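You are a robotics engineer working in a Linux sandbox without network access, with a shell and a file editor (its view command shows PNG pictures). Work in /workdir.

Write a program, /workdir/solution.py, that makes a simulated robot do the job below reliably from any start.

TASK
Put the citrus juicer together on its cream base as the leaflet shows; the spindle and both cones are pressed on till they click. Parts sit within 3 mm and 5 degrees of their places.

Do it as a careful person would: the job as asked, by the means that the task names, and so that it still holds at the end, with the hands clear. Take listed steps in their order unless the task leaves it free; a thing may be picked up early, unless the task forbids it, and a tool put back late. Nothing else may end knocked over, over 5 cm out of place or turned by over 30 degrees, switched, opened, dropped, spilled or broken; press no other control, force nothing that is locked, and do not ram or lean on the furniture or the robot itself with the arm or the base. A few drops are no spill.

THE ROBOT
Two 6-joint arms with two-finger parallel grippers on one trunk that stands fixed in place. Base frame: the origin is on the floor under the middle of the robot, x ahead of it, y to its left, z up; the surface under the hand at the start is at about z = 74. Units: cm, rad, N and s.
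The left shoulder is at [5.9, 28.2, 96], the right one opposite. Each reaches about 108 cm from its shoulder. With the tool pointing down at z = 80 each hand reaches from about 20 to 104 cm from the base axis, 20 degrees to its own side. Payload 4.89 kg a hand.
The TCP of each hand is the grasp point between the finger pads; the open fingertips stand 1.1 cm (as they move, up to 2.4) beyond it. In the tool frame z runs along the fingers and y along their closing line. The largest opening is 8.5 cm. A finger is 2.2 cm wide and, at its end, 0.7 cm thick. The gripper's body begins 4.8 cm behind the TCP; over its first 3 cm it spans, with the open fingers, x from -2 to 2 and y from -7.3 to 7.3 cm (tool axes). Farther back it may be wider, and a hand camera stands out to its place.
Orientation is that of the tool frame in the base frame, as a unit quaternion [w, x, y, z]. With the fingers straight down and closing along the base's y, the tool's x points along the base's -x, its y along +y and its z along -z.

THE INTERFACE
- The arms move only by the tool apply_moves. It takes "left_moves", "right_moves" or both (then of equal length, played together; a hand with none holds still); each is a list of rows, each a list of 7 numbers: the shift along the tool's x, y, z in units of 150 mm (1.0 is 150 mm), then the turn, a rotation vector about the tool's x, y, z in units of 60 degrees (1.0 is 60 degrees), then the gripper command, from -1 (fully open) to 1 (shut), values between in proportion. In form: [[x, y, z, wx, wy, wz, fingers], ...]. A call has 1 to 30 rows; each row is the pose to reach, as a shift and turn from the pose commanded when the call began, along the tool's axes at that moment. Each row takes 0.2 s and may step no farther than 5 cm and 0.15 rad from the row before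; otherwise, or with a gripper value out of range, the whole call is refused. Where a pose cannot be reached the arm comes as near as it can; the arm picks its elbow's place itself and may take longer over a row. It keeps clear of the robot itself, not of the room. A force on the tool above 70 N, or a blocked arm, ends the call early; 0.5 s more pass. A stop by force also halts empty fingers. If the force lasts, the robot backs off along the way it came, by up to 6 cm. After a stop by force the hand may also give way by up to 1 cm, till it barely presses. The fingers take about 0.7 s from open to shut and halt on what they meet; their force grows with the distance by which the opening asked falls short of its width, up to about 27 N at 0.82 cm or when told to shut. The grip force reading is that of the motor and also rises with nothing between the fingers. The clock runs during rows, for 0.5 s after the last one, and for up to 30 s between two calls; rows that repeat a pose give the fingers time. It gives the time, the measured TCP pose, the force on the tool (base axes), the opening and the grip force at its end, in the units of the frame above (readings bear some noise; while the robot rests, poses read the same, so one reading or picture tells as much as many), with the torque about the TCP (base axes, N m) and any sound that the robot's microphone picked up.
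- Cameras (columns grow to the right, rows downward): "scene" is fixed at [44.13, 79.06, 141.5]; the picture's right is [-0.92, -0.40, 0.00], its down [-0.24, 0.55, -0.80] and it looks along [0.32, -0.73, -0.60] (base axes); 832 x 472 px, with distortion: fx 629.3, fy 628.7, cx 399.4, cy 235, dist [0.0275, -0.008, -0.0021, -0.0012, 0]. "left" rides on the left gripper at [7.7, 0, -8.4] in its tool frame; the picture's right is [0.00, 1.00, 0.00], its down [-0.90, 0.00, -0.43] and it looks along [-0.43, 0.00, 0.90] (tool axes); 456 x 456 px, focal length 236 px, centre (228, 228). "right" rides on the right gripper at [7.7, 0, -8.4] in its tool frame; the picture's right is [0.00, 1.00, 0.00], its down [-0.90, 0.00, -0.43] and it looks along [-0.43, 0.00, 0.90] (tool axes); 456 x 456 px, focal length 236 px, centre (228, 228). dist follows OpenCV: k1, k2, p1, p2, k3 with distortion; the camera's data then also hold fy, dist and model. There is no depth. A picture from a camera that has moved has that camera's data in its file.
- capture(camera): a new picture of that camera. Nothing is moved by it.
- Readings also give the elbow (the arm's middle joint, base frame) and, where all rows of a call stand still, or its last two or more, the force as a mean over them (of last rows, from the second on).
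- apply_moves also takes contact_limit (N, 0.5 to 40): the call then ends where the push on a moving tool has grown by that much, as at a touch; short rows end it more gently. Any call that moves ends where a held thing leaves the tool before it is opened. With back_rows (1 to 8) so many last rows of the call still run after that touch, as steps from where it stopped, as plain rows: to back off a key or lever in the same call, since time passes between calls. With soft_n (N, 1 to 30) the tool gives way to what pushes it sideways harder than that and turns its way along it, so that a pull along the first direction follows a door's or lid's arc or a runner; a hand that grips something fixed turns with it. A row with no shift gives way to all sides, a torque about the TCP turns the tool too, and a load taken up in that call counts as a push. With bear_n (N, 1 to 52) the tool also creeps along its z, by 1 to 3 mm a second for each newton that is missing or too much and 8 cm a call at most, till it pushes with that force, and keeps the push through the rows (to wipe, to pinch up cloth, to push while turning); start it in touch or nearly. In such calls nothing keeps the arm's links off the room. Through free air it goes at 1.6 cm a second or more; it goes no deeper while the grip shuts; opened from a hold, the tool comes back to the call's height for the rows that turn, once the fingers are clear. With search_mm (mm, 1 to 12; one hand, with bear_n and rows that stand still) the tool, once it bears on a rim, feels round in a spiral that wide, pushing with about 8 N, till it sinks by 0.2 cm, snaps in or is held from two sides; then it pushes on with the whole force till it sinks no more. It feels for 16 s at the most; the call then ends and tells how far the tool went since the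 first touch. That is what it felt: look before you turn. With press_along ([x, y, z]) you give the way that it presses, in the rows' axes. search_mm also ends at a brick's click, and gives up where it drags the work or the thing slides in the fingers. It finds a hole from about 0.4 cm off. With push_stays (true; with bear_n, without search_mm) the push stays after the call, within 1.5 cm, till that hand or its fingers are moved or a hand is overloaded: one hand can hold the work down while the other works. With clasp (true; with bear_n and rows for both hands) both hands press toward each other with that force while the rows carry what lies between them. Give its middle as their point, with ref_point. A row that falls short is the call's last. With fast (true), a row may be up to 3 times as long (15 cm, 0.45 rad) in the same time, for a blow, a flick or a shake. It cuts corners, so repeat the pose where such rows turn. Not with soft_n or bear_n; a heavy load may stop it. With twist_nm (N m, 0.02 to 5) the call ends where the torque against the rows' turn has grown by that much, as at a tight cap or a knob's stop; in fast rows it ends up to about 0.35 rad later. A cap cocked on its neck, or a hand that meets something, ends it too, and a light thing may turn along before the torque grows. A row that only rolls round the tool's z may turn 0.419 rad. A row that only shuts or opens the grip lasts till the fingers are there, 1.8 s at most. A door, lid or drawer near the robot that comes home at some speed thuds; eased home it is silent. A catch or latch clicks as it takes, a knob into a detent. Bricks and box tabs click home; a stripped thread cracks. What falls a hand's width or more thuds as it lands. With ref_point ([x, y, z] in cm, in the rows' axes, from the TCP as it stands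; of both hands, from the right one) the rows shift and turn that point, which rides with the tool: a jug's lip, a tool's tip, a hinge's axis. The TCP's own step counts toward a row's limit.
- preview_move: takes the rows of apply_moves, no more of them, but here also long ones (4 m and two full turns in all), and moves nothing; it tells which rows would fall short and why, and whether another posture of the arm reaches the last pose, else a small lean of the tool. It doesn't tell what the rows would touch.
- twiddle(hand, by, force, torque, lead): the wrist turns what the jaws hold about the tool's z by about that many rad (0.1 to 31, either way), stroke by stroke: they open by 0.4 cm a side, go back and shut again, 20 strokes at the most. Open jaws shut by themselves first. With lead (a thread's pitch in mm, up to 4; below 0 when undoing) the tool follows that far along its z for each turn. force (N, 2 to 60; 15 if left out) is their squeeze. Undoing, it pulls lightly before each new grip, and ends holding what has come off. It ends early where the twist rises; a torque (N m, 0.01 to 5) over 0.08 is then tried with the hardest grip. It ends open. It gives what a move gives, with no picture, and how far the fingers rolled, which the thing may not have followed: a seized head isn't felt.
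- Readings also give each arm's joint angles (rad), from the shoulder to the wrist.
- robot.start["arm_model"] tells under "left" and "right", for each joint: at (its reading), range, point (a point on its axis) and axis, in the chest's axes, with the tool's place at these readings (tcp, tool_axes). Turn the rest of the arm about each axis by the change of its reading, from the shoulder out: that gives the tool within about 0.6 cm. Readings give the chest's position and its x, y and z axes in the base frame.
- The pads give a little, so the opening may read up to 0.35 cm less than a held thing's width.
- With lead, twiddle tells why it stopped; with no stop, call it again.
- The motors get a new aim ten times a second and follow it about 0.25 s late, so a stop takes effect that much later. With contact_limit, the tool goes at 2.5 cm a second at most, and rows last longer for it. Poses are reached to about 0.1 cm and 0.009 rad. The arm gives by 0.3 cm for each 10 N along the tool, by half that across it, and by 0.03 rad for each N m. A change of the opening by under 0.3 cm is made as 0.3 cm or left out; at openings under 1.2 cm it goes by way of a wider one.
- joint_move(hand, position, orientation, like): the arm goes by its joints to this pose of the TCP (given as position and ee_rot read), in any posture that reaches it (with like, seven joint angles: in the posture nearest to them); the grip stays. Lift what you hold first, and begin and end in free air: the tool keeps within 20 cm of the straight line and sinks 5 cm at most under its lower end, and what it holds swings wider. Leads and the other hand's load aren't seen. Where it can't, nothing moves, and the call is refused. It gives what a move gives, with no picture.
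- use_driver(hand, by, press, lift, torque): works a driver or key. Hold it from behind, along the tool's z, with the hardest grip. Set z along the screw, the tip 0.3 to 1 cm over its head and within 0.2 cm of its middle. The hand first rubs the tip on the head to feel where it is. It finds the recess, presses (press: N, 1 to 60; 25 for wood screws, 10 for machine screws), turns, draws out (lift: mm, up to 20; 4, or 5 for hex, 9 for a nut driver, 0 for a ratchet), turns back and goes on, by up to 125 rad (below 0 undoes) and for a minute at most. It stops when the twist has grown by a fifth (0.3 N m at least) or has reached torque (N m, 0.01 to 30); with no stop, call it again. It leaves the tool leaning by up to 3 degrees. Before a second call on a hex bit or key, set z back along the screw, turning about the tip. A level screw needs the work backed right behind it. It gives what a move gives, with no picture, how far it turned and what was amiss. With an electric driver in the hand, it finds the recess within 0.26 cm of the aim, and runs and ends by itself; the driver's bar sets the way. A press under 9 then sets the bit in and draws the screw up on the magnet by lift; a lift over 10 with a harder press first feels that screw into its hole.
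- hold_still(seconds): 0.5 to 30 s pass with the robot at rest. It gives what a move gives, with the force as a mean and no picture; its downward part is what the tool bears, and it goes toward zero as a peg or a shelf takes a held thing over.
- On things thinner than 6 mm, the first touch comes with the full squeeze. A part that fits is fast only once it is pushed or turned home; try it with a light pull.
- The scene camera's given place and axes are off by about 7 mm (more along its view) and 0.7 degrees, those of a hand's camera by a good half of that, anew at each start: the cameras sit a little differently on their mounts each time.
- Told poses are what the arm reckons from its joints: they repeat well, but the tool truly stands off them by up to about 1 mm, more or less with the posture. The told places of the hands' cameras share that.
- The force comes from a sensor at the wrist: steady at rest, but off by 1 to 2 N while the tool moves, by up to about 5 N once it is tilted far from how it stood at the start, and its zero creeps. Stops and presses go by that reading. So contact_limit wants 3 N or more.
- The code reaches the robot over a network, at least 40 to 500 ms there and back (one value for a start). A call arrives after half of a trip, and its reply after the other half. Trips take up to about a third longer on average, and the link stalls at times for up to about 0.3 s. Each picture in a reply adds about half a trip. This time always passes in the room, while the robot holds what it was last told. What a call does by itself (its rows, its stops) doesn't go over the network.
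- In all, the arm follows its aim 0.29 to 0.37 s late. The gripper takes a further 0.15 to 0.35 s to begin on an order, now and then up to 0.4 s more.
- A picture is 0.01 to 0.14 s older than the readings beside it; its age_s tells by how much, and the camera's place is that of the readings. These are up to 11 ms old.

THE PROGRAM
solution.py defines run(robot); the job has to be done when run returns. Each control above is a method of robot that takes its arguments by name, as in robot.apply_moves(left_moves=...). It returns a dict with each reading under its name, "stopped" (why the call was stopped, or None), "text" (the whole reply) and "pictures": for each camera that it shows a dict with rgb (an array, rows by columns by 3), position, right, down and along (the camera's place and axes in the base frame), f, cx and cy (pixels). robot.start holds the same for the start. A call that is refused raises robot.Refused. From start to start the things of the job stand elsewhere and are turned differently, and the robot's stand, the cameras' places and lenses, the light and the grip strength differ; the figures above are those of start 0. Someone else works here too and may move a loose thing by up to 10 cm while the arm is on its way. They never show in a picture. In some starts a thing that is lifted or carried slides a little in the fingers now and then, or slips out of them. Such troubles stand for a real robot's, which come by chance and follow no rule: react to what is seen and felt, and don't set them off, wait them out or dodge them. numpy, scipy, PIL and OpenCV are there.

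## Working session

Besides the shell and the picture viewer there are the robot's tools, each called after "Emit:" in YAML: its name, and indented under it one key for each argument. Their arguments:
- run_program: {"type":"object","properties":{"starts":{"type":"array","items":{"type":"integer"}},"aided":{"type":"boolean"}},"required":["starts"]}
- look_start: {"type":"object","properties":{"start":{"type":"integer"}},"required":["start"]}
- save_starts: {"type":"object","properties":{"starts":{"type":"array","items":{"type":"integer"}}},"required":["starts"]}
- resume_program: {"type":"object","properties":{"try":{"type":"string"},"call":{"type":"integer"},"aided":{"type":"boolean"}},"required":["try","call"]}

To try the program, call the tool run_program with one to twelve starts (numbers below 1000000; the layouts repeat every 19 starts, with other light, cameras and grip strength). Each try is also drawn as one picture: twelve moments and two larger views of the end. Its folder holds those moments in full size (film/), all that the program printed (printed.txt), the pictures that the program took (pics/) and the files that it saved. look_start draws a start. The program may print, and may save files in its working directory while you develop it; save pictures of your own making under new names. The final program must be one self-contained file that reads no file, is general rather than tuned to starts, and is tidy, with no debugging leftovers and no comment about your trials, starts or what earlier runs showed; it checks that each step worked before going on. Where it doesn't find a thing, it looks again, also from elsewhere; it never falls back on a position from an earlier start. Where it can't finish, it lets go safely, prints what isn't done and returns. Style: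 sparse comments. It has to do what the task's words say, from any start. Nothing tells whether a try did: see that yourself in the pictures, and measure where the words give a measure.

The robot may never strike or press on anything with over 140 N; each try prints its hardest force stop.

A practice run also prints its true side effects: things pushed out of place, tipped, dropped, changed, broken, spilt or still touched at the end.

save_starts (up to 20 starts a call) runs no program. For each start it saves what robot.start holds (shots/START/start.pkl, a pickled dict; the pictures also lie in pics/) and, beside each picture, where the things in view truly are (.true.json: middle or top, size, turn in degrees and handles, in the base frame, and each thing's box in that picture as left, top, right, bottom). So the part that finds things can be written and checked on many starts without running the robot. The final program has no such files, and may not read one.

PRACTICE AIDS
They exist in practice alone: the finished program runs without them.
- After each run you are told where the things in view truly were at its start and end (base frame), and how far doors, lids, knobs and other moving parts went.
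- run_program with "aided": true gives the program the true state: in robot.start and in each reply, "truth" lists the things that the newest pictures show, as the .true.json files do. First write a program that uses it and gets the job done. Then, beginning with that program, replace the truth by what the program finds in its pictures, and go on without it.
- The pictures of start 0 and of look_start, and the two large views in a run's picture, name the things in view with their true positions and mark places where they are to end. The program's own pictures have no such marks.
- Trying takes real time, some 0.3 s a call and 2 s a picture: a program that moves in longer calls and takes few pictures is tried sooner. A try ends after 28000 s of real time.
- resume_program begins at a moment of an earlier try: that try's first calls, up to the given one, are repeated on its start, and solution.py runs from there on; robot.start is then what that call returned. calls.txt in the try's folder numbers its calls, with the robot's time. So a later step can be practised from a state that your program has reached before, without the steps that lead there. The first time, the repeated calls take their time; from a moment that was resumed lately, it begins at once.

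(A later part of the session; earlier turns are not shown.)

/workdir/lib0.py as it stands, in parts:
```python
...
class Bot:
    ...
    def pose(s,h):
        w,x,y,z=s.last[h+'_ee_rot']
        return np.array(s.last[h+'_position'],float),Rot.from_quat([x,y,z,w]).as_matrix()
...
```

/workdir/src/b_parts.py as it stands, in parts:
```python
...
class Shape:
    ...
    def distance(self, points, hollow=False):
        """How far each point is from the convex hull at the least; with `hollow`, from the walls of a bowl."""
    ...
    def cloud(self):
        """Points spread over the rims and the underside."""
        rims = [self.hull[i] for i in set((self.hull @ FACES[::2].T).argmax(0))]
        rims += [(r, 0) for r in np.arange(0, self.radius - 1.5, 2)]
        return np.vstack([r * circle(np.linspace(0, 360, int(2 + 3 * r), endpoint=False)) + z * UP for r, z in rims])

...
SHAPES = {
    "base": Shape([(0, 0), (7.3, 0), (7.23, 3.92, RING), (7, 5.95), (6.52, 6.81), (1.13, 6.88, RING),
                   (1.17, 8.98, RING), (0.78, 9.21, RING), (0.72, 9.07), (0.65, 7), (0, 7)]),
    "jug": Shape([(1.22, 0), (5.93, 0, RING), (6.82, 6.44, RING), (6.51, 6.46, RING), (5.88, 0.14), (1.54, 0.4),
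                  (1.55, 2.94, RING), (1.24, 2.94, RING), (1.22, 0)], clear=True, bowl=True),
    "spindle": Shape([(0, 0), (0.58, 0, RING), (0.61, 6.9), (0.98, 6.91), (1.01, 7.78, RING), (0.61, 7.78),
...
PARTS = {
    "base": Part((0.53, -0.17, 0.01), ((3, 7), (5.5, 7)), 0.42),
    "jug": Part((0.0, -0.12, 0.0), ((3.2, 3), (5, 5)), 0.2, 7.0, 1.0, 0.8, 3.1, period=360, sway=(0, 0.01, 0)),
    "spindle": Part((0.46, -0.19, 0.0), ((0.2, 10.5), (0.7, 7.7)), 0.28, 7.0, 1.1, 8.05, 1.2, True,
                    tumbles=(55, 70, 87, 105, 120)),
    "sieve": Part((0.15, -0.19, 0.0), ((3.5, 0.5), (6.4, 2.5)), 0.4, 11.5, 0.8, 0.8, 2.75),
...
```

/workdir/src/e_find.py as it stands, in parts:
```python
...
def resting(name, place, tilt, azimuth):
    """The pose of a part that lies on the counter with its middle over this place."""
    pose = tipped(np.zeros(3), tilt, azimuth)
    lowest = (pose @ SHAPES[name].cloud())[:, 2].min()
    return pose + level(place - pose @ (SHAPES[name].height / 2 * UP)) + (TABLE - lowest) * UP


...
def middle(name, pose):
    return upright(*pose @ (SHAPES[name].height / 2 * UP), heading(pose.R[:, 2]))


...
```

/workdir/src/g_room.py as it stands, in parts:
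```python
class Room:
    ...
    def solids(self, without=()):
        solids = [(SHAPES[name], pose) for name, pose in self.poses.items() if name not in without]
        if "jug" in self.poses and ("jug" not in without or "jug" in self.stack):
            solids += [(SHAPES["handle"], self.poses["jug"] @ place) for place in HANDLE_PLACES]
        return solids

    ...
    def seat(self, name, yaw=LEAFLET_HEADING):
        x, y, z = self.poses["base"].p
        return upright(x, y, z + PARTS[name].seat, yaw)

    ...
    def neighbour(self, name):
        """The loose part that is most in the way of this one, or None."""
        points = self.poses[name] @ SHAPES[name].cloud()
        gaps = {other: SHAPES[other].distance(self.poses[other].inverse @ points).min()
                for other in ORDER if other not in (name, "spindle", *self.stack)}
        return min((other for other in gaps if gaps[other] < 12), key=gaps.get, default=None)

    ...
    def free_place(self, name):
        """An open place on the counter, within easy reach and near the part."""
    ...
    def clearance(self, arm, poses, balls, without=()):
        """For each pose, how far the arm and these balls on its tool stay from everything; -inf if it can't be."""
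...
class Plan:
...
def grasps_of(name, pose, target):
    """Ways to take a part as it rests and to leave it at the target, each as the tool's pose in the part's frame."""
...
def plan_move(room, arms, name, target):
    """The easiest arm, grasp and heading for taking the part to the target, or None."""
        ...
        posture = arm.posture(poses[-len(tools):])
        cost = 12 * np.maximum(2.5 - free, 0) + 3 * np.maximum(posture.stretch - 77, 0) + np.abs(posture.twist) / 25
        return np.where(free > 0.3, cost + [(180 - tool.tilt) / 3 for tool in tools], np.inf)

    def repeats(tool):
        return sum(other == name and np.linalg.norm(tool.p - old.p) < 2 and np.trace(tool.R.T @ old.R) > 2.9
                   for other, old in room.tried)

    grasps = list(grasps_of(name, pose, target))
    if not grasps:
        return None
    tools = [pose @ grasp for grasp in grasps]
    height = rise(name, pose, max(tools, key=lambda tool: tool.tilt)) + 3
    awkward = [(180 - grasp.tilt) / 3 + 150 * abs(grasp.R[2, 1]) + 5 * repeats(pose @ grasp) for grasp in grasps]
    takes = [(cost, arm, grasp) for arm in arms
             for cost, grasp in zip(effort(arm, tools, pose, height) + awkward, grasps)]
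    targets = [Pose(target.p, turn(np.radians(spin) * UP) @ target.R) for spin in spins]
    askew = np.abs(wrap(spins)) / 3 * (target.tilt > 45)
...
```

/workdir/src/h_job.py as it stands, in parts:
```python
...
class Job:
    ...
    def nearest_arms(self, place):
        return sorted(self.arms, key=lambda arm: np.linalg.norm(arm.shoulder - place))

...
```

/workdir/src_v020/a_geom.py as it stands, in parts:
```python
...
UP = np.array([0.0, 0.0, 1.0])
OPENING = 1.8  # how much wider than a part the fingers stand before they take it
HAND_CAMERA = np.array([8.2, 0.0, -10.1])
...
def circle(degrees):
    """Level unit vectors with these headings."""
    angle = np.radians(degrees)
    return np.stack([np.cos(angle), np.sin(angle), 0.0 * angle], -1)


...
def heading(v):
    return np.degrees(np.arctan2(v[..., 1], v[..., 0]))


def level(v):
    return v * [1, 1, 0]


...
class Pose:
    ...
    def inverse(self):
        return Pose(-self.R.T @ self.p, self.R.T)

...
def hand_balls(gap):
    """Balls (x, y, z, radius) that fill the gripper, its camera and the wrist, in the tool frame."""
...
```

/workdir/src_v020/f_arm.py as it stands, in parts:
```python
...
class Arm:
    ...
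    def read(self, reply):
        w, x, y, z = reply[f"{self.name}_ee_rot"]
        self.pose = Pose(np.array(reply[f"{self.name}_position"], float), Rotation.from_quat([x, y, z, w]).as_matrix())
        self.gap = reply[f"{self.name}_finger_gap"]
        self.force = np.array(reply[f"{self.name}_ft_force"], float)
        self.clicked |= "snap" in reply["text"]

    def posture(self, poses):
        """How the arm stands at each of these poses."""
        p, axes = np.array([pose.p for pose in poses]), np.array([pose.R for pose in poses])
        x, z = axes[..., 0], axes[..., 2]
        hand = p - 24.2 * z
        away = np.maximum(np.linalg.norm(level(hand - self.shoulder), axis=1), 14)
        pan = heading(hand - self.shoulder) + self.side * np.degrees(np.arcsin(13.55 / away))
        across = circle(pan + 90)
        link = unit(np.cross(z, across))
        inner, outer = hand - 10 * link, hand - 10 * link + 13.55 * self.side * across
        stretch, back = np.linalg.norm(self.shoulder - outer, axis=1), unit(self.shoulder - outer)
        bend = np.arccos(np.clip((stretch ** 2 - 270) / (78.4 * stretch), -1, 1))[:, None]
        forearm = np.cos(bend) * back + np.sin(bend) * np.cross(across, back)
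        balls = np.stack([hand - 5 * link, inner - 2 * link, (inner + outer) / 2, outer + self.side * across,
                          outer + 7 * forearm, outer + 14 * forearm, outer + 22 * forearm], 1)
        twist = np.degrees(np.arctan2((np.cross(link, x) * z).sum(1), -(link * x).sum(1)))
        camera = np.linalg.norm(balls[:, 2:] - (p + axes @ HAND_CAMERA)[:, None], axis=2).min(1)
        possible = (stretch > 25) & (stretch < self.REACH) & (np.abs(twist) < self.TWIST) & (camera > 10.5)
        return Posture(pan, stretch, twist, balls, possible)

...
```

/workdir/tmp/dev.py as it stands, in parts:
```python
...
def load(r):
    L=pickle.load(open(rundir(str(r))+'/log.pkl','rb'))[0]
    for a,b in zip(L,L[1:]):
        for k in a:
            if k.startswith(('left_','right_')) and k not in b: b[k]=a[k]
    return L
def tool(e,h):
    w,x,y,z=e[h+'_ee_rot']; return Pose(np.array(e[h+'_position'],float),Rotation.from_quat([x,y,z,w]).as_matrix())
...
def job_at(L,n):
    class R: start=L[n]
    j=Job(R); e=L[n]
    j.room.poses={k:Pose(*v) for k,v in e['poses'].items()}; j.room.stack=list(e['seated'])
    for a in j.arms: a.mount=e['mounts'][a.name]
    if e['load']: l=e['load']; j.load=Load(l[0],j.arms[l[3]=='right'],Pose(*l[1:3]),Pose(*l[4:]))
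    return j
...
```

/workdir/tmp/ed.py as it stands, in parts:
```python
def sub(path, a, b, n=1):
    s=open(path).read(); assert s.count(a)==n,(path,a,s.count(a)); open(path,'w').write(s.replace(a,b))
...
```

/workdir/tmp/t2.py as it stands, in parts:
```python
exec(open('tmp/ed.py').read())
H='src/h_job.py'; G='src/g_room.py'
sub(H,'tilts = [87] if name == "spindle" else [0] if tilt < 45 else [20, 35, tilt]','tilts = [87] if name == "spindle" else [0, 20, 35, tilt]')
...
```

```bash
cd /workdir && cat src/c_vision.py src/d_fit.py src/e_find.py src/z_dev.py src/z_drop.txt build.sh drop.sh; cat tmp/dev.py tmp/ed.py
```

```text
class View:
    """One picture of a hand camera, with its edge and colour features."""

    def __init__(self, picture, tool, gap, mount):
        self.told = Pose(np.array(picture["position"], float),
                         np.column_stack([picture["right"], picture["down"], picture["along"]]))
        self.focal = picture["f"]
        self.centre = np.array([picture["cx"], picture["cy"]]) - 0.5
        self.tool, self.gap, self.mount = tool, gap, mount
        rgb = picture["rgb"].astype(np.float32)
        self.size = rgb.shape[:2]
        red, green, blue = cv2.split(cv2.GaussianBlur(rgb, (0, 0), 0.6))
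        total = red + green + blue + 30
        self.colour = cv2.merge([np.log(total), (red - blue) / total, (2 * green - red - blue) / total])
        light = total / cv2.GaussianBlur(total, (0, 0), 12)
        self.features = cv2.merge([light, 3 * self.colour[..., 1], 2 * self.colour[..., 2]])
        dx, dy = (cv2.Sobel(self.features, cv2.CV_32F, *order, scale=1 / 8) for order in ((1, 0), (0, 1)))
        self.tensor = cv2.merge([(dx * dx).sum(2), (dx * dy).sum(2), (dy * dy).sum(2)])
        self.free = self.outside_fingers()
        self.colour -= self.wood_colour()

    def camera(self, mount=None):
        mount = self.mount if mount is None else mount
        return self.told @ Pose(mount[:3], turn(mount[3:]))

    def project(self, points, mount=None):
        local = self.camera(mount).inverse @ points
        return local[..., :2] / np.maximum(local[..., 2:], 0.5) * self.focal + self.centre

    def outside_fingers(self):
        mask = np.ones(self.size, np.uint8)
        for hull in finger_hulls(self.gap):
            cv2.fillConvexPoly(mask, cv2.convexHull(self.project(self.tool @ hull).astype(np.int32)), 0)
        margin = 7 if self.mount.any() else 25
        mask = cv2.erode(mask, np.ones((margin, margin), np.uint8))
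        return np.pad(mask[3:-3, 3:-3], 3).astype(np.float32)

    def wood_colour(self):
        colours = self.colour[self.free > 0][::7]
        colours = colours[(colours[:, 1] > 0.14) & (colours[:, 1] < 0.32) & (np.abs(colours[:, 2]) < 0.05)]
        return np.median(colours, 0) if len(colours) else 0

    def likeness(self, colour, tolerance=(0.3, 0.05, 0.05)):
        difference = (self.colour - np.float32(colour)) / np.float32(tolerance)
        return np.exp(-0.5 * (difference ** 2).sum(2)) * self.free

    @staticmethod
    def sample(image, pixels):
        flat = pixels.reshape(-1, pixels.shape[-2], 2).astype(np.float32)
        values = cv2.remap(image, flat, None, cv2.INTER_LINEAR)
        return values.reshape(pixels.shape[:-1] + image.shape[2:])

    def sees(self, pixels):
        return self.sample(self.free, pixels) > 0.9

    def edge_strength(self, pixels, normals):
        """From 0 to 1: how clearly an edge with this normal runs through each pixel."""
        xx, xy, yy = np.moveaxis(self.sample(self.tensor, pixels), -1, 0)
        nx, ny = normals[..., 0], normals[..., 1]
        across = np.maximum(xx * nx * nx + 2 * xy * nx * ny + yy * ny * ny, 0)
        strength = np.maximum(np.sqrt(across) - 1.5 * np.sqrt(np.maximum(xx + yy - across, 0)), 0)
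        return strength / (strength + 0.04)

    def nearest_edges(self, pixels, normals, reach):
        """The signed distance along each normal to the likeliest edge, and its weight."""
        steps = np.arange(-reach - 1.5, reach + 1.6, 0.5)
        line = pixels[:, None] + steps[:, None] * normals[:, None]
        side = normals[:, None, ::-1] * [1, -1]
        profile = sum(self.sample(self.features, line + k * side) for k in (-1, 0, 1)) / 3
        slope = np.linalg.norm(profile[:, 2:] - profile[:, :-2], axis=2)
        before, here, after = slope[:, :-2], slope[:, 1:-1], slope[:, 2:]
        steps = steps[2:-2]
        peaks = np.sqrt(here) * (here >= before) * (here > after) * np.exp(-(steps / reach) ** 2)
        pick = np.arange(len(pixels)), peaks.argmax(1)
        a, b, c = before[pick], here[pick], after[pick]
        distance = steps[pick[1]] + 0.25 * np.clip((c - a) / np.maximum(2 * b - a - c, 1e-6), -1, 1)
        return distance, (peaks[pick] > 0) * b ** 2 / (b ** 2 + 0.05 ** 2)


def outline(view, shape, pose, cover=()):
    """The shape's visible edge points, with their pixels and normals in the view."""
    eye = view.camera().p
    points, tangents = shape.edges(pose.inverse @ eye)
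    seen = ~hidden(pose @ points, eye, cover)
    points, tangents = points[seen], tangents[seen]
    pixels = view.project(pose @ points)
    normals = unit(view.project(pose @ (points + 0.02 * tangents)) - pixels)[:, ::-1] * [1, -1]
    return points, pixels, normals


def matches(view, shape, pose, reach, cover=()):
    """Model points, the image edges found for them, the edges' normals and their weights."""
    points, pixels, normals = outline(view, shape, pose, cover)
    if not len(points):
        return points, pixels, normals, np.zeros(0)
    distance, weight = view.nearest_edges(pixels, normals, reach)
    return points, pixels + distance[:, None] * normals, normals, weight * view.sees(pixels)


def shifted(pose, frame, change):
    return frame @ Pose(change[:3], turn(change[3:])) @ frame.inverse @ pose


def search(view, shape, pose, frame, span, cover=()):
    """The pose with the clearest edges, within `span` (cm and rad along the frame's axes) of the given one."""
    points, _, normals = outline(view, shape, pose, cover)
    if len(points) < 10:
        return pose
    every = 1 + len(points) // 160
    local, normals = frame.inverse @ pose @ points[::every], normals[::every]
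    step = 1.4 * np.linalg.norm(view.camera().p - frame.p) / view.focal
    steps = np.repeat([step, step / np.linalg.norm(local, axis=1).max()], 3)
    while np.prod(2 * np.ceil(span / steps) + 1) > 14000:
        steps *= 1.1
    axes = [np.linspace(-s, s, int(2 * n + 1)) for s, n in zip(span, np.ceil(span / steps))]
    changes = np.stack(np.meshgrid(*axes), -1).reshape(-1, 6)
    pixels = view.project(frame @ (local @ turn(changes[:, 3:]).transpose(0, 2, 1) + changes[:, None, :3]))
    seen = view.sees(pixels)
    scores = (view.edge_strength(pixels, normals) * seen).sum(1) / (seen.sum(1) + 0.1 * len(local))
    scores -= 0.03 * ((changes / np.maximum(span, 1e-9)) ** 2).max(1)
    return shifted(pose, frame, changes[scores.argmax()])


def refine(views, shape, pose, frame, spread, cover=(), guess=None):
    """Fits the pose to the edges; `spread` is how far it may be expected to stray from the guess."""
    free = np.flatnonzero(spread)
    ways = np.diag(spread)[free]
    guess = pose if guess is None else guess
    offset = frame.inverse @ pose @ guess.inverse @ frame
    change = np.r_[offset.p, Rotation.from_matrix(offset.R).as_rotvec()]

    def misfit(step):
        total = change + step @ ways
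        trial, terms = shifted(guess, frame, total), [total[free] / ways.sum(1)]
        for view, (points, found, normals, weight) in zip(views, edges):
            errors = ((view.project(trial @ points) - found) * normals).sum(1)
            terms.append(errors / (1 + (errors / 0.4) ** 2) ** 0.3 * weight * 8 / np.sqrt(weight.sum() + 10))
        return np.concatenate(terms)

    for reach in (2.5, 2.0, 1.5, 1.5):
        edges = [matches(view, shape, pose, reach, cover) for view in views]
        change += least_squares(misfit, np.zeros(len(free)), ftol=1e-4).x @ ways
        pose = shifted(guess, frame, change)
    return pose


def support(view, shape, pose, cover=()):
    """How strongly and evenly edges run along the visible outline, and the share of it that is in view."""
    _, pixels, normals = outline(view, shape, pose, cover)
    seen = view.sees(pixels) if len(pixels) else np.zeros(1, bool)
    if seen.sum() < 10:
        return 0.0, 0.0
    return np.sqrt(view.edge_strength(pixels, normals)[seen]).mean() ** 2, seen.mean()


def evidence(views, shape, pose, cover=()):
    """How much of the outline runs along edges, less how much does not."""
    total = 0.0
    for view in views:
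        _, pixels, normals = outline(view, shape, pose, cover)
        if len(pixels):
            total += ((np.sqrt(view.edge_strength(pixels, normals)) - 0.45) * view.sees(pixels)).sum()
    return total


GRID = np.stack(np.meshgrid(np.arange(38, 118, 0.5), np.arange(-70, 70, 0.5), [TABLE], indexing="ij"), -1)[:, :, 0]
AZIMUTHS = range(0, 360, 30)
ANY_SHADE = (0.8, 0.06, 0.05)  # colour tolerance for a part whose lit side is not known


def resting(name, place, tilt, azimuth):
    """The pose of a part that lies on the counter with its middle over this place."""
    pose = tipped(np.zeros(3), tilt, azimuth)
    lowest = (pose @ SHAPES[name].cloud())[:, 2].min()
    return pose + level(place - pose @ (SHAPES[name].height / 2 * UP)) + (TABLE - lowest) * UP


def patches(view, like, inside, around, count=5):
    """Scores and places on the counter where a colour covers the inside points and not those around."""
    fill, spill = (sum(view.sample(like, view.project(GRID + point)) for point in points) / len(points)
                   for points in (inside, around))
    score = fill - 0.7 * spill
    peaks = np.argwhere((score == cv2.dilate(score, np.ones((7, 7), np.uint8))) & (score > 0.15))
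    return sorted(((score[i, j], GRID[i, j]) for i, j in peaks), key=lambda patch: -patch[0])[:count]


def probes(name):
    return np.vstack([r * circle(np.arange(0, 360, 45)) + z * UP for r, z in PARTS[name].probes])


def round_patches(view, name, like, lift=0):
    r, z = PARTS[name].probes[-1]
    around = (1.3 * r + 2.2) * circle(np.arange(0, 360, 45)) + z * UP
    return [place for _, place in patches(view, like, probes(name) + lift * UP, around + lift * UP)]


def search_upright(view, shape, place, span, cover):
    """The upright pose with the clearest edges near this place, with any blades turned to match."""
    spin = 0.13 * (shape is SHAPES["paddle"])
    poses = [upright(*place, yaw) for yaw in (range(0, 120, 15) if spin else [0])]
    poses = [search(view, shape, pose, pose, [*span, 0, 0, spin], cover) for pose in poses]
    pose = max(poses, key=lambda pose: support(view, shape, pose, cover)[0])
    return refine([view], shape, pose, pose, [*span, 0, 0, spin], cover)


def standing_guesses(view, name, others):
    shape, foot = SHAPES[name], upright(0, 0, 0)
    span = 1.0 + (shape.radius > 5)
    if name == "spindle":
        shape, foot = Group([(SHAPES["block"], foot), (shape, IN_BLOCK)]), IN_BLOCK
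    for place in round_patches(view, name, view.likeness(PARTS[name].colour)):
        pose = search_upright(view, shape, place, [span, span, 0], others)
        yield pose @ foot, *support(view, shape, pose, others)


def bar_patches(view, like):
    """Places on the counter where a colour forms a bar, each with its heading."""
    found, best = [], []
    for azimuth in range(0, 180, 10):
        bar = np.linspace(-4.5, 4.5, 7)[:, None] * circle(azimuth) + UP
        around = np.vstack([bar + side * circle(azimuth + 90) for side in (-2, 2)])
        found += [(score, place, azimuth) for score, place in patches(view, like, bar, around)]
    for _, place, azimuth in sorted(found, key=lambda bar: -bar[0]):
        if all(np.linalg.norm(place - other) > 3 for other, _ in best):
            best.append((place, azimuth))
    return best[:5]


def best_fits(view, name, poses, others, count):
    """The few of these poses that fit best once each is shifted and turned a little."""
    poses = [search(view, SHAPES[name], pose, middle(name, pose), [2, 2, 0, 0, 0, 0.26], others) for pose in poses]
    return sorted(poses, key=lambda pose: -evidence([view], SHAPES[name], pose, others))[:count]


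def askew_guesses(view, name, others):
    """Poses of a part that has toppled, leans on something or has left its holder."""
    tilts, like = PARTS[name].tumbles, view.likeness(PARTS[name].colour, ANY_SHADE)
    if name == "spindle":
        starts = [(place, tilts, (azimuth, azimuth + 180)) for place, azimuth in bar_patches(view, like)]
        starts += [(place, [0], [0]) for place in round_patches(view, name, like)]
    else:
        starts = [(place, tilts, AZIMUTHS) for place in round_patches(view, name, like)]
    for place, tilts, azimuths in starts:
        poses = [resting(name, place, tilt, azimuth) for tilt, azimuth in product(tilts, azimuths)]
        for pose in best_fits(view, name, poses, others, 4):
            yield refine_askew([view], name, pose, others)


def perched_guesses(view, name, seat, others):
    """Poses of a part that has come down on the stack beside its seat."""
    shape, like = SHAPES[name], view.likeness(PARTS[name].colour, ANY_SHADE)
    poses = []
    for lift in PARTS[name].seat + np.array([-2, 0.5, 3, 5]):
        if shape.radius > 5:
            starts = [(seat.p + tilt / 12 * circle(azimuth), tilt, azimuth)
                      for tilt, azimuth in product((8, 20, 32, 44), AZIMUTHS)]
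        else:
            places = [p for p in round_patches(view, name, like, lift) if np.linalg.norm(level(p - seat.p)) < 8]
            starts = product(places[:2], PARTS[name].tumbles, AZIMUTHS)
        poses += [tipped(level(place) + (TABLE + lift + shape.height / 2) * UP, tilt, azimuth)
                  @ upright(0, 0, -shape.height / 2) for place, tilt, azimuth in starts]
    for pose in best_fits(view, name, poses, others, 6):
        pose = search(view, shape, pose, Pose(middle(name, pose).p, pose.R), [0.5, 0.5, 1, 0.12, 0.12, 0], others)
        yield refine([view], shape, pose, middle(name, pose), [1, 1, 1, 0.2, 0.2, 0.2], others)


def middle(name, pose):
    return upright(*pose @ (SHAPES[name].height / 2 * UP), heading(pose.R[:, 2]))


def refine_askew(views, name, pose, cover):
    """One view tells little about height and tilt, so those are kept nearly as guessed."""
    slack = 1.0 if len(views) > 1 else 0.15
    return refine(views, SHAPES[name], pose, middle(name, pose), [1, 1, slack, slack / 4, slack / 4, 0.2], cover)


def colour_match(view, name, pose):
    pixels = view.project(pose @ probes(name))
    seen = view.sees(pixels)
    like = view.likeness(PARTS[name].colour, ANY_SHADE) if pose.tilt > 45 else view.likeness(PARTS[name].colour)
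    return view.sample(like, pixels)[seen].mean() if seen.sum() > 3 else 0.0


def plausible(name, pose, others):
    """Whether a part can rest like this, above the counter and outside the other solids."""
    points = pose @ np.vstack([SHAPES[name].cloud(), SHAPES[name].height / 2 * UP])
    fits_in = pose.tilt > 0 and SHAPES[name].radius < 5
    return TABLE - 0.7 < points[:, 2].min() < TABLE + 4 and all(
        shape.distance(place.inverse @ points, fits_in).min() > -1 for shape, place in others)


def spot(views, name, others):
    """The likeliest pose of a part that stands on the counter, or None."""
    best, found = 0, None
    for view in views:
        for pose, strength, share in standing_guesses(view, name, others):
            colour = colour_match(view, name, pose)
            score = strength * share * min(colour, 0.5)
            if strength > PARTS[name].contrast and share > 0.55 and colour > 0.2 and score > best:
                if plausible(name, pose, others):
                    best, found = score, pose
    return found


def shows(views, name, pose, others):
    """Whether each of the views bears this pose out."""
    strength, share = np.min([support(view, SHAPES[name], pose, others) for view in views], 0)
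    colour = min(colour_match(view, name, pose) for view in views)
    return strength > PARTS[name].contrast and share > 0.55 and colour > 0.2 and plausible(name, pose, others)


def spot_askew(views, name, others):
    """The likeliest pose of a part that lies or leans somewhere in all of these views, or None."""
    poses = [refine_askew(views, name, pose, others) for view in views for pose in askew_guesses(view, name, others)]
    return max((pose for pose in poses if shows(views, name, pose, others)),
               key=lambda pose: evidence(views, SHAPES[name], pose, others), default=None)


def track(view, name, guess, span, spread, cover=(), frame=None):
    """The part's pose near the guess, or None if the picture doesn't bear it out."""
    shape, frame = SHAPES[name], guess if frame is None else frame
    pose = refine([view], shape, search(view, shape, guess, frame, span, cover), frame, spread, cover, guess)
    return pose if support(view, shape, pose, cover)[0] > 0.6 * PARTS[name].contrast else None


def spot_on_top(views, name, seat, others):
    """The likeliest pose of a part that lies on the stack, seated or askew, or None."""
    shape, least = SHAPES[name], max(0.8 * PARTS[name].contrast, 0.24)
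    poses = [search_upright(view, shape, seat.p, [0.3, 0.3, 0.5], others) for view in views]
    if name != "spindle":
        poses += [pose for view in views for pose in perched_guesses(view, name, seat, others)]
    poses = [refine_askew(views, name, pose, others) for pose in poses]
    poses = [pose for pose in poses if pose.p[2] > seat.p[2] - 2
             and min(colour_match(view, name, pose) for view in views) > 0.15
             and np.mean([support(view, shape, pose, others)[0] for view in views]) > least]
    return max(poses, key=lambda pose: evidence(views, shape, pose, others), default=None)


def with_handle(views, jug):
    """The jug's pose, turned to where a pale bar stands out from it."""
    headings = np.arange(0, 360, 2.0)
    bar = HANDLE_BAR[:, :1] * circle(headings)[:, None] + HANDLE_BAR[:, 1:] * UP
    points = jug @ (bar + np.array([-1.3, 0, 1.3])[:, None, None, None] * circle(headings + 90)[:, None])
    score = 0
    for view in views:
        pixels = view.project(points)
        left, centre, right = np.where(view.sees(pixels), view.sample(view.colour, pixels)[..., 1], np.nan)
        paler = np.nan_to_num(np.clip(np.fmin(left, right) - centre, 0, 0.1))
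        score += paler.mean(1) + paler.min(1)
    return jug @ upright(0, 0, 0, headings[np.argmax(score + np.roll(score, 1) + np.roll(score, -1))])


def calibrate(views, base):
    """The camera's mount error and the base's pose that together fit all these views, or None."""
    shape, guess = SHAPES["base"], base
    poses = []
    for view in views:
        pose = search(view, shape, base, base, [2, 2, 0.8, 0, 0, 0])
        poses.append(refine([view], shape, pose, pose, [1, 1, 1, 0.03, 0.03, 0]))

    def misfit(values):
        errors = [((view.project(guess @ points + values[6:], values[:6]) - found) * normals).sum(1) * weight
                  for view, (points, found, normals, weight) in zip(views, edges)]
        return np.concatenate(errors + [values / [1, 1, 1, 0.03, 0.03, 0.03, 3, 3, 0.05]])

    values = np.zeros(9)
    for reach in (2.0, 2.5, 2.0, 1.5, 1.5):
        edges = [matches(view, shape, pose, reach) for view, pose in zip(views, poses)]
        values = least_squares(misfit, values, loss="cauchy", f_scale=0.5, x_scale="jac").x
        base = guess + values[6:]
        poses = [base] * len(views)
        for view in views:
            view.mount = values[:6]
    if all(support(view, shape, base)[0] > PARTS["base"].contrast for view in views):
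        return values[:6], base
    return None


# ---- dev only
import pickle, sys, traceback
NAME={'juicer base':'base','juice jug':'jug','fine sieve':'sieve','pulp basket':'basket','pulp paddle':'paddle','dome lid':'lid','drive spindle':'spindle','small cone':'small cone','large cone':'large cone','spindle block':'block'}
class Spy:
    def __init__(s,r): s.r=r; s.start=r.start; s.T={}; s.log=[]; s.n=0; s.job=None; s.note(r.start,'start',{})
    def note(s,o,n,k):
        for t in o.get('truth',None) or []:
            if t['name'] in NAME: s.T[NAME[t['name']]]=t
        f=sys._getframe(); st=[]; part=None
        while f:
            st.append(f.f_code.co_name)
            if f.f_code.co_name =='persist': part=f.f_locals.get('name')
            f=f.f_back
        e={k_:v for k_,v in o.items() if k_ not in('truth','arm_model') and (k_!='pictures' or n=='capture')}
        e.update(call=n,n=s.n,args={a:b for a,b in k.items() if not a.endswith('moves')},T=dict(s.T),stack=[x for x in st[2:st.index('run') if 'run' in st else 2]],part=part)
        if s.job: e['poses']={a:(b.p.copy(),b.R.copy()) for a,b in s.job.room.poses.items()}; e['mounts']={a.name:a.mount for a in s.job.arms}; e['seated']=list(s.job.room.stack); l=s.job.load; e['load']=l and (l.name,l.held.p,l.held.R,l.arm.name,l.origin.p,l.origin.R)
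        s.log.append(e); s.n+=1
    @property
    def Refused(s): return s.r.Refused
    def __getattr__(s,n):
        def f(**k):
            o=getattr(s.r,n)(**k); s.note(o,n,k); return o
        return f
_run=run; _init=Job.__init__
def run(robot):
    spy=Spy(robot)
    def init(self,r): _init(self,r); spy.job=self
    Job.__init__=init
    try: _run(spy)
    except Exception: traceback.print_exc(file=sys.stdout,limit=-4)
    finally: pickle.dump((spy.log,spy.job.room.clutter,spy.job.room.counter),open('log.pkl','wb'))

# ---- dev only: the hand lets go of parts on purpose, to practise the recovery
DROP = {PLAN}
_bring=Job.bring
def bring(self,target):
    load=self.load; arm=load.arm
    if not hasattr(self,'rng'): self.rng=np.random.default_rng(int(abs(self.room.poses['base'].p[0])*1e5)%100000)
    if DROP.get(load.name) and self.room.on_stack(target) and load.origin.tilt<20:
        (lo,hi),tilt,*n=DROP.pop(load.name); rng=self.rng
        if n and n[0]>1: DROP[load.name]=((lo,hi),tilt,n[0]-1)
        goal=target@load.held.inverse+(self.room.headroom(target)+0.5)*UP
        top=arm.pose+(goal.p[2]-arm.pose.p[2])*UP; u=rng.uniform(lo,hi)
        p=arm.pose+min(u,1)*(top.p-arm.pose.p)+max(u-1,0)*(goal.p-top.p)
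        self.follow(arm,arm.leaning(p))
        arm.move(Pose(arm.pose.p,turn(np.radians(rng.uniform(0.3,1)*tilt)*circle(heading(arm.pose.p-arm.shoulder)-90+rng.uniform(-90,90)))@arm.pose.R))
        arm.grip(arm.gap+1); arm.grip(0)
        raise Mishap('dev drop')
    return _bring(self,target)
Job.bring=bring
#!/bin/bash
cd /workdir
cat src/[a-y]_*.py > solution.py
[ "$1" = dev ] && cat src/z_dev.py >> solution.py
python3 -m py_compile solution.py && wc -l solution.py
#!/bin/bash
cd /workdir; ./build.sh dev; sed "s/{PLAN}/$1/" src/z_drop.txt >> solution.py; python3 -m py_compile solution.py
import pickle,glob,numpy as np,cv2,sys,os,re
os.chdir('/workdir')
for f in sorted(glob.glob('src/[a-y]_*.py')): exec(compile(open(f).read(),f,'exec'))
np.set_printoptions(precision=2,suppress=True,linewidth=160)
NAME={'juicer base':'base','juice jug':'jug','fine sieve':'sieve','pulp basket':'basket','pulp paddle':'paddle','dome lid':'lid','drive spindle':'spindle','small cone':'small cone','large cone':'large cone','spindle block':'block'}
def tpose(t):
    c=np.array(t['centre'],float); a=circle(t['yaw'])
    if t['name']=='juice jug': c-=2.2*a
    if t['name']=='pulp paddle': c-=1.12*a
    return upright(c[0],c[1],t['foot_top_z'][0] if t['tilt']==0 else c[2]-t['size'][2]/2,t['yaw'])
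def rundir(r):
    return r if os.path.isdir(r) else sorted(glob.glob(f'runs/*_start{r}'))[-1] if '_' not in str(r) else 'runs/'+r
def load(r):
    L=pickle.load(open(rundir(str(r))+'/log.pkl','rb'))[0]
    for a,b in zip(L,L[1:]):
        for k in a:
            if k.startswith(('left_','right_')) and k not in b: b[k]=a[k]
    return L
def tool(e,h):
    w,x,y,z=e[h+'_ee_rot']; return Pose(np.array(e[h+'_position'],float),Rotation.from_quat([x,y,z,w]).as_matrix())
def view(e,m=None):
    h=e['args']['camera']; return View(e['pictures'][h],tool(e,h),e[h+'_finger_gap'],e['mounts'][h] if m is None else m)
def rgb(e): return e['pictures'][e['args']['camera']]['rgb']
def job_at(L,n):
    class R: start=L[n]
    j=Job(R); e=L[n]
    j.room.poses={k:Pose(*v) for k,v in e['poses'].items()}; j.room.stack=list(e['seated'])
    for a in j.arms: a.mount=e['mounts'][a.name]
    if e['load']: l=e['load']; j.load=Load(l[0],j.arms[l[3]=='right'],Pose(*l[1:3]),Pose(*l[4:]))
    return j
def sheet(ims,nc,name='tmp/m.png'):
    ims=list(ims)
    while len(ims)%nc: ims.append(ims[0]*0)
    cv2.imwrite(name,np.vstack([np.hstack(ims[i:i+nc]) for i in range(0,len(ims),nc)]))
def overlay(v,shape,pose,S=470,label='',marg=1.25,col=(0,0,255),rgb=None,cover=()):
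    X,u,_=outline(v,shape,pose,cover); ok=v.sees(u)
    lo,hi=np.maximum(u.min(0),0),np.minimum(u.max(0),456); c=(lo+hi)/2; s=S/(max(hi-lo)*marg+8)
    Mx=np.array([[-s,0,S/2+s*c[0]],[0,-s,S/2+s*c[1]]])
    im=cv2.warpAffine(np.ascontiguousarray(rgb[...,::-1]),Mx,(S,S),flags=cv2.INTER_CUBIC)
    for p,k in zip(u@Mx[:,:2].T+Mx[:,2],ok): cv2.circle(im,tuple(int(x*16) for x in p),16,col if k else (255,0,0),-1,cv2.LINE_AA,4)
    cv2.putText(im,label,(4,14),0,0.5,(0,255,255),1); return im
def extra(e): return [l[:90] for l in e['text'].split('\n') if l and not l.startswith(('t:','left_','right_','chest','left j','right j'))]
def sub(path, a, b, n=1):
    s=open(path).read(); assert s.count(a)==n,(path,a,s.count(a)); open(path,'w').write(s.replace(a,b))
def between(path,a,b,new):
    s=open(path).read(); i=s.index(a); j=s.index(b,i) if b else len(s); open(path,'w').write(s[:i]+new+s[j:])
```

```bash
cd /workdir && ls runs | tail -30; ls runs/025_start35; grep -n "body" -r runs/025_start35/printed.txt runs/025_start35/calls.txt | head; cat tmp/tr2.py
```

```text
020_start32
020_start33
021_start42
021_start43
021_start44
021_start45
021_start46
021_start47
021_start48
021_start49
021_start50
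021_start51
021_start52
021_start53
022_start28
022_start29
022_start30
022_start31
023_start28
023_start32
023_start33
023_start34
024_start28
024_start32
024_start33
024_start35
025_start33
025_start35
025_start37
025_start40
calls.txt
film
film.png
log.pkl
pics
printed.txt
solution.py
# tr2.py RUN from to : captures and grips only, with believed and true pose
exec(open('/workdir/tmp/dev.py').read())
L=load(sys.argv[1]); a,b=map(int,sys.argv[2:4]); last=None
for i in range(a,min(b,len(L)-1)):
    e=L[i]; k=e['part']
    if not k or not (e['call']=='capture' or e['stack'][1]=='grip' or e.get('stopped')): continue
    h=e['args'].get('camera') or max(('left','right'),key=lambda h:np.linalg.norm(tool(e,h).p-tool(L[i-1],h).p)+abs(e[h+'_finger_gap']-L[i-1][h+'_finger_gap']))
    st='/'.join(x for x in e['stack'][::-1] if x not in('persist','install','send','move','go','follow','<lambda>','look','look_from','<listcomp>','find_again'))
    if 'find_stack' in st or 'press' in st: continue
    T=tool(e,h); t=e['T'][k]; P=L[i+1]['poses'].get(k); P=P and Pose(*P)
    print(i,h[0],k[:5],st,T.p.round(1),f"{heading(-T.R[:,0]):.0f}/{180-T.tilt:.0f} g{e[h+'_finger_gap']:.1f} T",np.array(t['centre']),t['tilt'],*(['B',middle(k,P).p.round(1),round(P.tilt),round(heading(P.R[:,2]))] if P else []),'STOP' if e.get('stopped') else '')
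```

```bash
cd /workdir && cat > tmp/short.py <<'E'
exec(open('/workdir/tmp/dev.py').read())
import collections
seen=set()
for d in sorted(glob.glob('runs/0[12]*_start*')):
    try: L=load(d)
    except Exception as ex: continue
    for i,e in enumerate(L):
        t=e.get('text','')
        if 'short' in t or 'meet' in t or 'near as' in t:
            x=[l for l in t.split('\n') if 'short' in l or 'meet' in l or 'near as' in l]
            h='left' if 'left' in x[0] else 'right'
            key=(d,tuple(np.round(e[h+'_position'],-1)))
            if key in seen: continue
            seen.add(key)
            T=tool(e,h)
            print(d[5:],i,h,T.p.round(0),f"{heading(T.R[:,2]):.0f}/{180-T.tilt:.0f}",np.round(e[h+'_joint angles'],2),x[0][:230])
E
timeout 550 python3 tmp/short.py | tail -30
```

```text
025_start35 465 right [ 65.  17. 106.] -19/65 [ 0.87  0.81  0.    1.14  2.61  2.57 -2.24] right hand out of reach, approached as far as the arm can: row 15 (row 15: the arm would meet the robot's body; short by 1.4 cm and 0.07 rad)
```

```bash
cd /workdir && cat > tmp/p35.py <<'E'
exec(open('/workdir/tmp/dev.py').read())
L=load('025_start35')
j=job_at(L,465); _,j.room.clutter,j.room.counter=pickle.load(open('runs/025_start35/log.pkl','rb'))
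for k,p in j.room.poses.items(): print(k,p.p.round(1),round(p.tilt),round(heading(p.R[:,2])))
print(j.room.stack, L[465]['stack'])
a=j.arms[1]; po=a.posture([a.pose]); print(po)
print('cam',np.linalg.norm(po.balls[0]-(a.pose@HAND_CAMERA),axis=1))
hb=hand_balls(a.gap); P=a.pose@hb[:,:3]
print((np.linalg.norm(po.balls[0][None,2:]-P[:,None],axis=2)-hb[:,3:]-a.GIRTHS[2:]).min(1))
n='large cone'
for arms in ([j.arms[0]],[j.arms[1]]):
    p=plan_move(j.room,arms,n,j.room.seat(n)); print('seat',arms[0].name,p and (p.cost,180-(j.room.poses[n]@p.grasp).tilt))
    place=j.room.free_place(n); toward=heading(j.nearest_arms(place)[0].shoulder-place)
    for t in (0,20,35,j.room.poses[n].tilt):
        p=plan_move(j.room,arms,n,resting(n,place,t,toward)); print(t,arms[0].name,p and (round(p.cost),round(180-(j.room.poses[n]@p.grasp).tilt),round(180-(p.target@p.grasp).tilt)))
for i,e in enumerate(L):
    if 'meet' in e.get('text',''): T=tool(e,'right'); print(i,T.p.round(1),round(heading(T.R[:,2])),round(180-T.tilt),e['stack'][1:6])
E
timeout 300 python3 tmp/p35.py
```

```text
base [77.9  4.2 74. ] 0 0
basket [77.9  4.1 86.3] 0 0
lid [ 99.2 -23.5  74. ] 0 0
block [76.2 29.5 74. ] 0 0
paddle [77.8  4.2 87. ] 0 0
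jug [77.9  4.2 81. ] 0 0
spindle [77.9  4.2 81. ] 0 0
sieve [77.8  4.1 85.5] 0 0
small cone [77.9  4.2 90.3] 0 0
large cone [67.4 18.  77.9] 126 161
['base', 'jug', 'spindle', 'sieve', 'basket', 'paddle', 'small cone'] ['send', 'move', 'go', 'follow', 'travel', 'pick', 'put_on', 'install', 'persist']
Posture(pan=array([49.99]), stretch=array([68.7]), twist=array([128.85]), balls=array([[[ 41.35,  21.2 , 113.45],
        [ 37.78,  16.94, 109.19],
        [ 43.99,  13.8 , 110.41],
        [ 49.95,   8.81, 110.41],
        [ 45.01,   4.48, 113.05],
        [ 40.85,  -0.48, 115.7 ],
        [ 36.09,  -6.15, 118.72]]]), possible=array([ True]))
cam [18.51 23.1  17.53 15.33 20.52 26.51 33.84]
[ 8.8   8.81  7.13  5.49  2.91  0.31 14.65 14.65 13.48 12.82 11.94 10.36  5.07  4.58  6.03  6.43  2.67  0.92  0.06  1.38]
seat left None
0 left None
20 left (61, 51, 55)
35 left (56, 51, 40)
125.68211935481854 left (43, 1, 1)
seat right (np.float64(67.29766180768067), np.float64(65.68211935481847))
0 right None
20 right (61, 66, 40)
35 right (56, 66, 25)
125.68211935481854 right (47, 1, 1)
465 [ 64.6  17.3 106.1] -19 65 ['move', 'go', 'follow', 'travel', 'pick']
488 [ 64.8  17.1 106. ] -19 64 ['move', 'go', 'follow', 'travel', 'pick']
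515 [ 64.6  17.1 105.9] -19 64 ['move', 'go', 'follow', 'travel', 'pick']
538 [ 64.6  17.3 105.8] -18 64 ['move', 'go', 'follow', 'travel', 'pick']
561 [ 64.7  17.4 106. ] -18 64 ['move', 'go', 'follow', 'travel', 'pick']
588 [ 64.8  17.3 106.2] -19 64 ['move', 'go', 'follow', 'travel', 'pick']
611 [ 64.5  17.4 106.3] -19 64 ['move', 'go', 'follow', 'travel', 'pick']
635 [ 64.8  17.4 106. ] -18 64 ['move', 'go', 'follow', 'travel', 'pick']
661 [ 64.7  17.1 106. ] -19 64 ['move', 'go', 'follow', 'travel', 'pick']
684 [ 64.6  17.2 106.2] -19 64 ['move', 'go', 'follow', 'travel', 'pick']
707 [ 64.7  17.3 106.1] -19 64 ['move', 'go', 'follow', 'travel', 'pick']
733 [ 64.7  17.2 106.1] -19 64 ['move', 'go', 'follow', 'travel', 'pick']
```

```bash
cd /workdir && cat > tmp/side.py <<'E'
exec(open('/workdir/tmp/dev.py').read())
for d in sorted(glob.glob('runs/02[0-5]_start*')):
    try: L=load(d)
    except Exception as ex: continue
    j=job_at(L,5); out=[]
    for a in j.arms:
        P=[tool(e,a.name) for e in L]; po=a.posture(P)
        s=a.side*(np.array([p.R[:,2] for p in P])*circle(po.pan+90)).sum(1)
        out.append(round(s.max(),2))
    if max(out)>0.4: print(d,out)
E
timeout 500 python3 tmp/side.py; cat runs/025_start40/printed.txt | head -20
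```

```text
runs/025_start35 [np.float64(0.62), np.float64(0.84)]
spindle: dev drop
sieve: dev drop
small cone: dev drop
large cone: dev drop
large cone: it cannot be taken from where it is
large cone: it cannot be taken from where it is
large cone: it cannot be taken from where it is
large cone: it cannot be taken from where it is
large cone: it cannot be taken from where it is
large cone: it cannot be taken from where it is
large cone: it cannot be taken from where it is
large cone: it cannot be taken from where it is
large cone: it cannot be taken from where it is
large cone: it cannot be taken from where it is
large cone: it cannot be taken from where it is
large cone: it cannot be taken from where it is
Stopped: the large cone would not go on. Not put on: large cone, lid.
```

```bash
cd /workdir && cat > tmp/p40.py <<'E'
exec(open('/workdir/tmp/dev.py').read())
L=load('025_start40')
j=job_at(L,len(L)-3); _,j.room.clutter,j.room.counter=pickle.load(open('runs/025_start40/log.pkl','rb'))
for k,p in j.room.poses.items(): print(k,p.p.round(1),round(p.tilt),round(heading(p.R[:,2])))
n='large cone'; pose=j.room.poses[n]; room=j.room
print(middle(n,pose).p)
place=room.free_place(n); toward=heading(j.nearest_arms(place)[0].shoulder-place); print(place,toward)
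tg=resting(n,place,pose.tilt,toward)
G=list(grasps_of(n,pose,tg)); print(len(G))
balls=hand_balls(PARTS[n].width+OPENING)
for a in j.arms:
    T=[pose@g for g in G]
    fr=np.array([room.clearance(a,[t+h*UP for t in T],balls,(n,)) for h in (0,5,10)])
    po=a.posture([t+10*UP for t in T])
    for i in np.argsort(-fr.min(0))[:5]: print(a.name,fr[:,i],round(heading(T[i].R[:,2])),round(180-T[i].tilt),round(heading(-T[i].R[:,0])),po.stretch[i].round(1),po.twist[i].round())
E
timeout 300 python3 tmp/p40.py
```

```text
base [71.  -4.3 74. ] 0 0
basket [71.1 -4.3 86.3] 0 0
lid [ 75.5 -30.   74. ] 0 0
block [62.5 20.  74. ] 0 0
paddle [71.  -4.3 87. ] 0 0
jug [71.  -4.3 81. ] 0 0
spindle [71.  -4.3 81. ] 0 0
sieve [70.9 -4.4 85.5] 0 0
small cone [71.  -4.3 90.3] 0 0
large cone [80.6 -3.4 77.9] 127 21
[82.7  -2.58 76.18]
[ 59.  -19.5  74. ] -156.99740340664215
180
left [0.03 1.13 0.42] -125 27 -125 80.7 -112.0
left [0.03 1.13 0.42] -125 27 55 80.7 68.0
left [-0.02  0.71  0.38] -125 22 -125 80.4 -110.0
left [-0.07  0.29  0.34] -125 17 -125 80.1 -108.0
left [-0.12 -0.15  0.23] -125 12 -125 79.8 -106.0
right [-0.12 -0.15  0.23] -125 12 -125 80.9 -145.0
right [-0.24  2.12  1.79] 167 12 167 80.5 150.0
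right [-0.27 -0.59 -0.01] -125 7 -125 78.8 -144.0
right [-0.81  0.88  1.16] -142 7 -142 79.0 -160.0
right [-1.01 -0.15  0.23] -125 12 55 80.9 35.0
```

```bash
cd /workdir && python3 - <<'E'
exec(open('tmp/ed.py').read())
sub('src/f_arm.py','''        possible = (stretch > 25) & (stretch < self.REACH) & (np.abs(twist) < self.TWIST) & (camera > 10.5)
''','''        folded = (camera < 10.5) | (self.side * (z * across).sum(1) > 0.7)  # the hand would meet its own forearm
        possible = (stretch > 25) & (stretch < self.REACH) & (np.abs(twist) < self.TWIST) & ~folded
''')
sub('src/g_room.py','''    grasps = list(grasps_of(name, pose, target))
''','''    grasps = [grasp for grasp in grasps_of(name, pose, target) if repeats(pose @ grasp) < 3]
''')
E
cat > tmp/mc.py <<'E'
exec(open('/workdir/tmp/dev.py').read())
import time
rng=np.random.default_rng(int(sys.argv[1])); res=[]
t0=time.time()
for d in sorted(glob.glob('runs/021_start*'))[int(sys.argv[1])%2::2]:
    L=load(d); _,cl,co=pickle.load(open(d+'/log.pkl','rb'))
    for n in ('small cone','large cone'):
        i=next(i for i,e in enumerate(L) if e['part']==n and 'put_on' in e['stack'])
        for rep in range(4):
            j=job_at(L,i); room=j.room; room.clutter,room.counter=cl,co
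            o=room.poses[n].p; b=room.poses['base'].p
            while True:
                p=o+rng.uniform(0,0.6)*(b-o)*(rng.random()<0.5)+np.r_[rng.normal(0,4,2),0]
                pose=resting(n,p,{'small cone':135,'large cone':126}[n],rng.uniform(0,360))
                pts=pose@SHAPES[n].cloud()
                if all(s.distance(q.inverse@pts).min()>0.2 for s,q in room.solids((n,))): break
            room.poses[n]=pose
            place=room.free_place(n); toward=heading(j.nearest_arms(place)[0].shoulder-place)
            ok=plan_move(room,j.arms,n,resting(n,place,pose.tilt,toward))
            print(d[-2:],n,middle(n,pose).p.round(0),round(heading(pose.R[:,2])),'dist',np.linalg.norm(level(p-b)).round(1),ok and round(ok.cost),room.neighbour(n) if not ok else '',flush=True)
            if not ok: res.append((d,i,n,pose.p,pose.R))
pickle.dump(res,open(f'tmp/mc{sys.argv[1]}.pkl','wb')); print(time.time()-t0)
E
(timeout 550 python3 tmp/mc.py 0 > tmp/mc0.txt & timeout 550 python3 tmp/mc.py 1 > tmp/mc1.txt; wait); cat tmp/mc0.txt tmp/mc1.txt | wc -l; grep -h None tmp/mc0.txt tmp/mc1.txt
```

```text
98
52 small cone [99.  3. 76.] -31 dist 29.9 None large cone
43 large cone [78. -4. 76.] 22 dist 10.9 None None
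47 small cone [90.  3. 76.] 94 dist 12.0 None None
53 small cone [78. -0. 76.] -126 dist 9.2 None None
```

```bash
cd /workdir && grep -n "^DROP" runs/025_start35/solution.py; ./drop.sh "$(grep '^DROP' runs/025_start35/solution.py | sed 's/DROP = //')"; grep -n "^DROP" solution.py
```

```text
1413:DROP = {'spindle':((0.5,1.6),6),'sieve':((1.85,2.0),3),'small cone':((1.6,2.0),3),'large cone':((1.6,2.0),3)}
1411 solution.py
1414:DROP = {'spindle':((0.5,1.6),6),'sieve':((1.85,2.0),3),'small cone':((1.6,2.0),3),'large cone':((1.6,2.0),3)}
```

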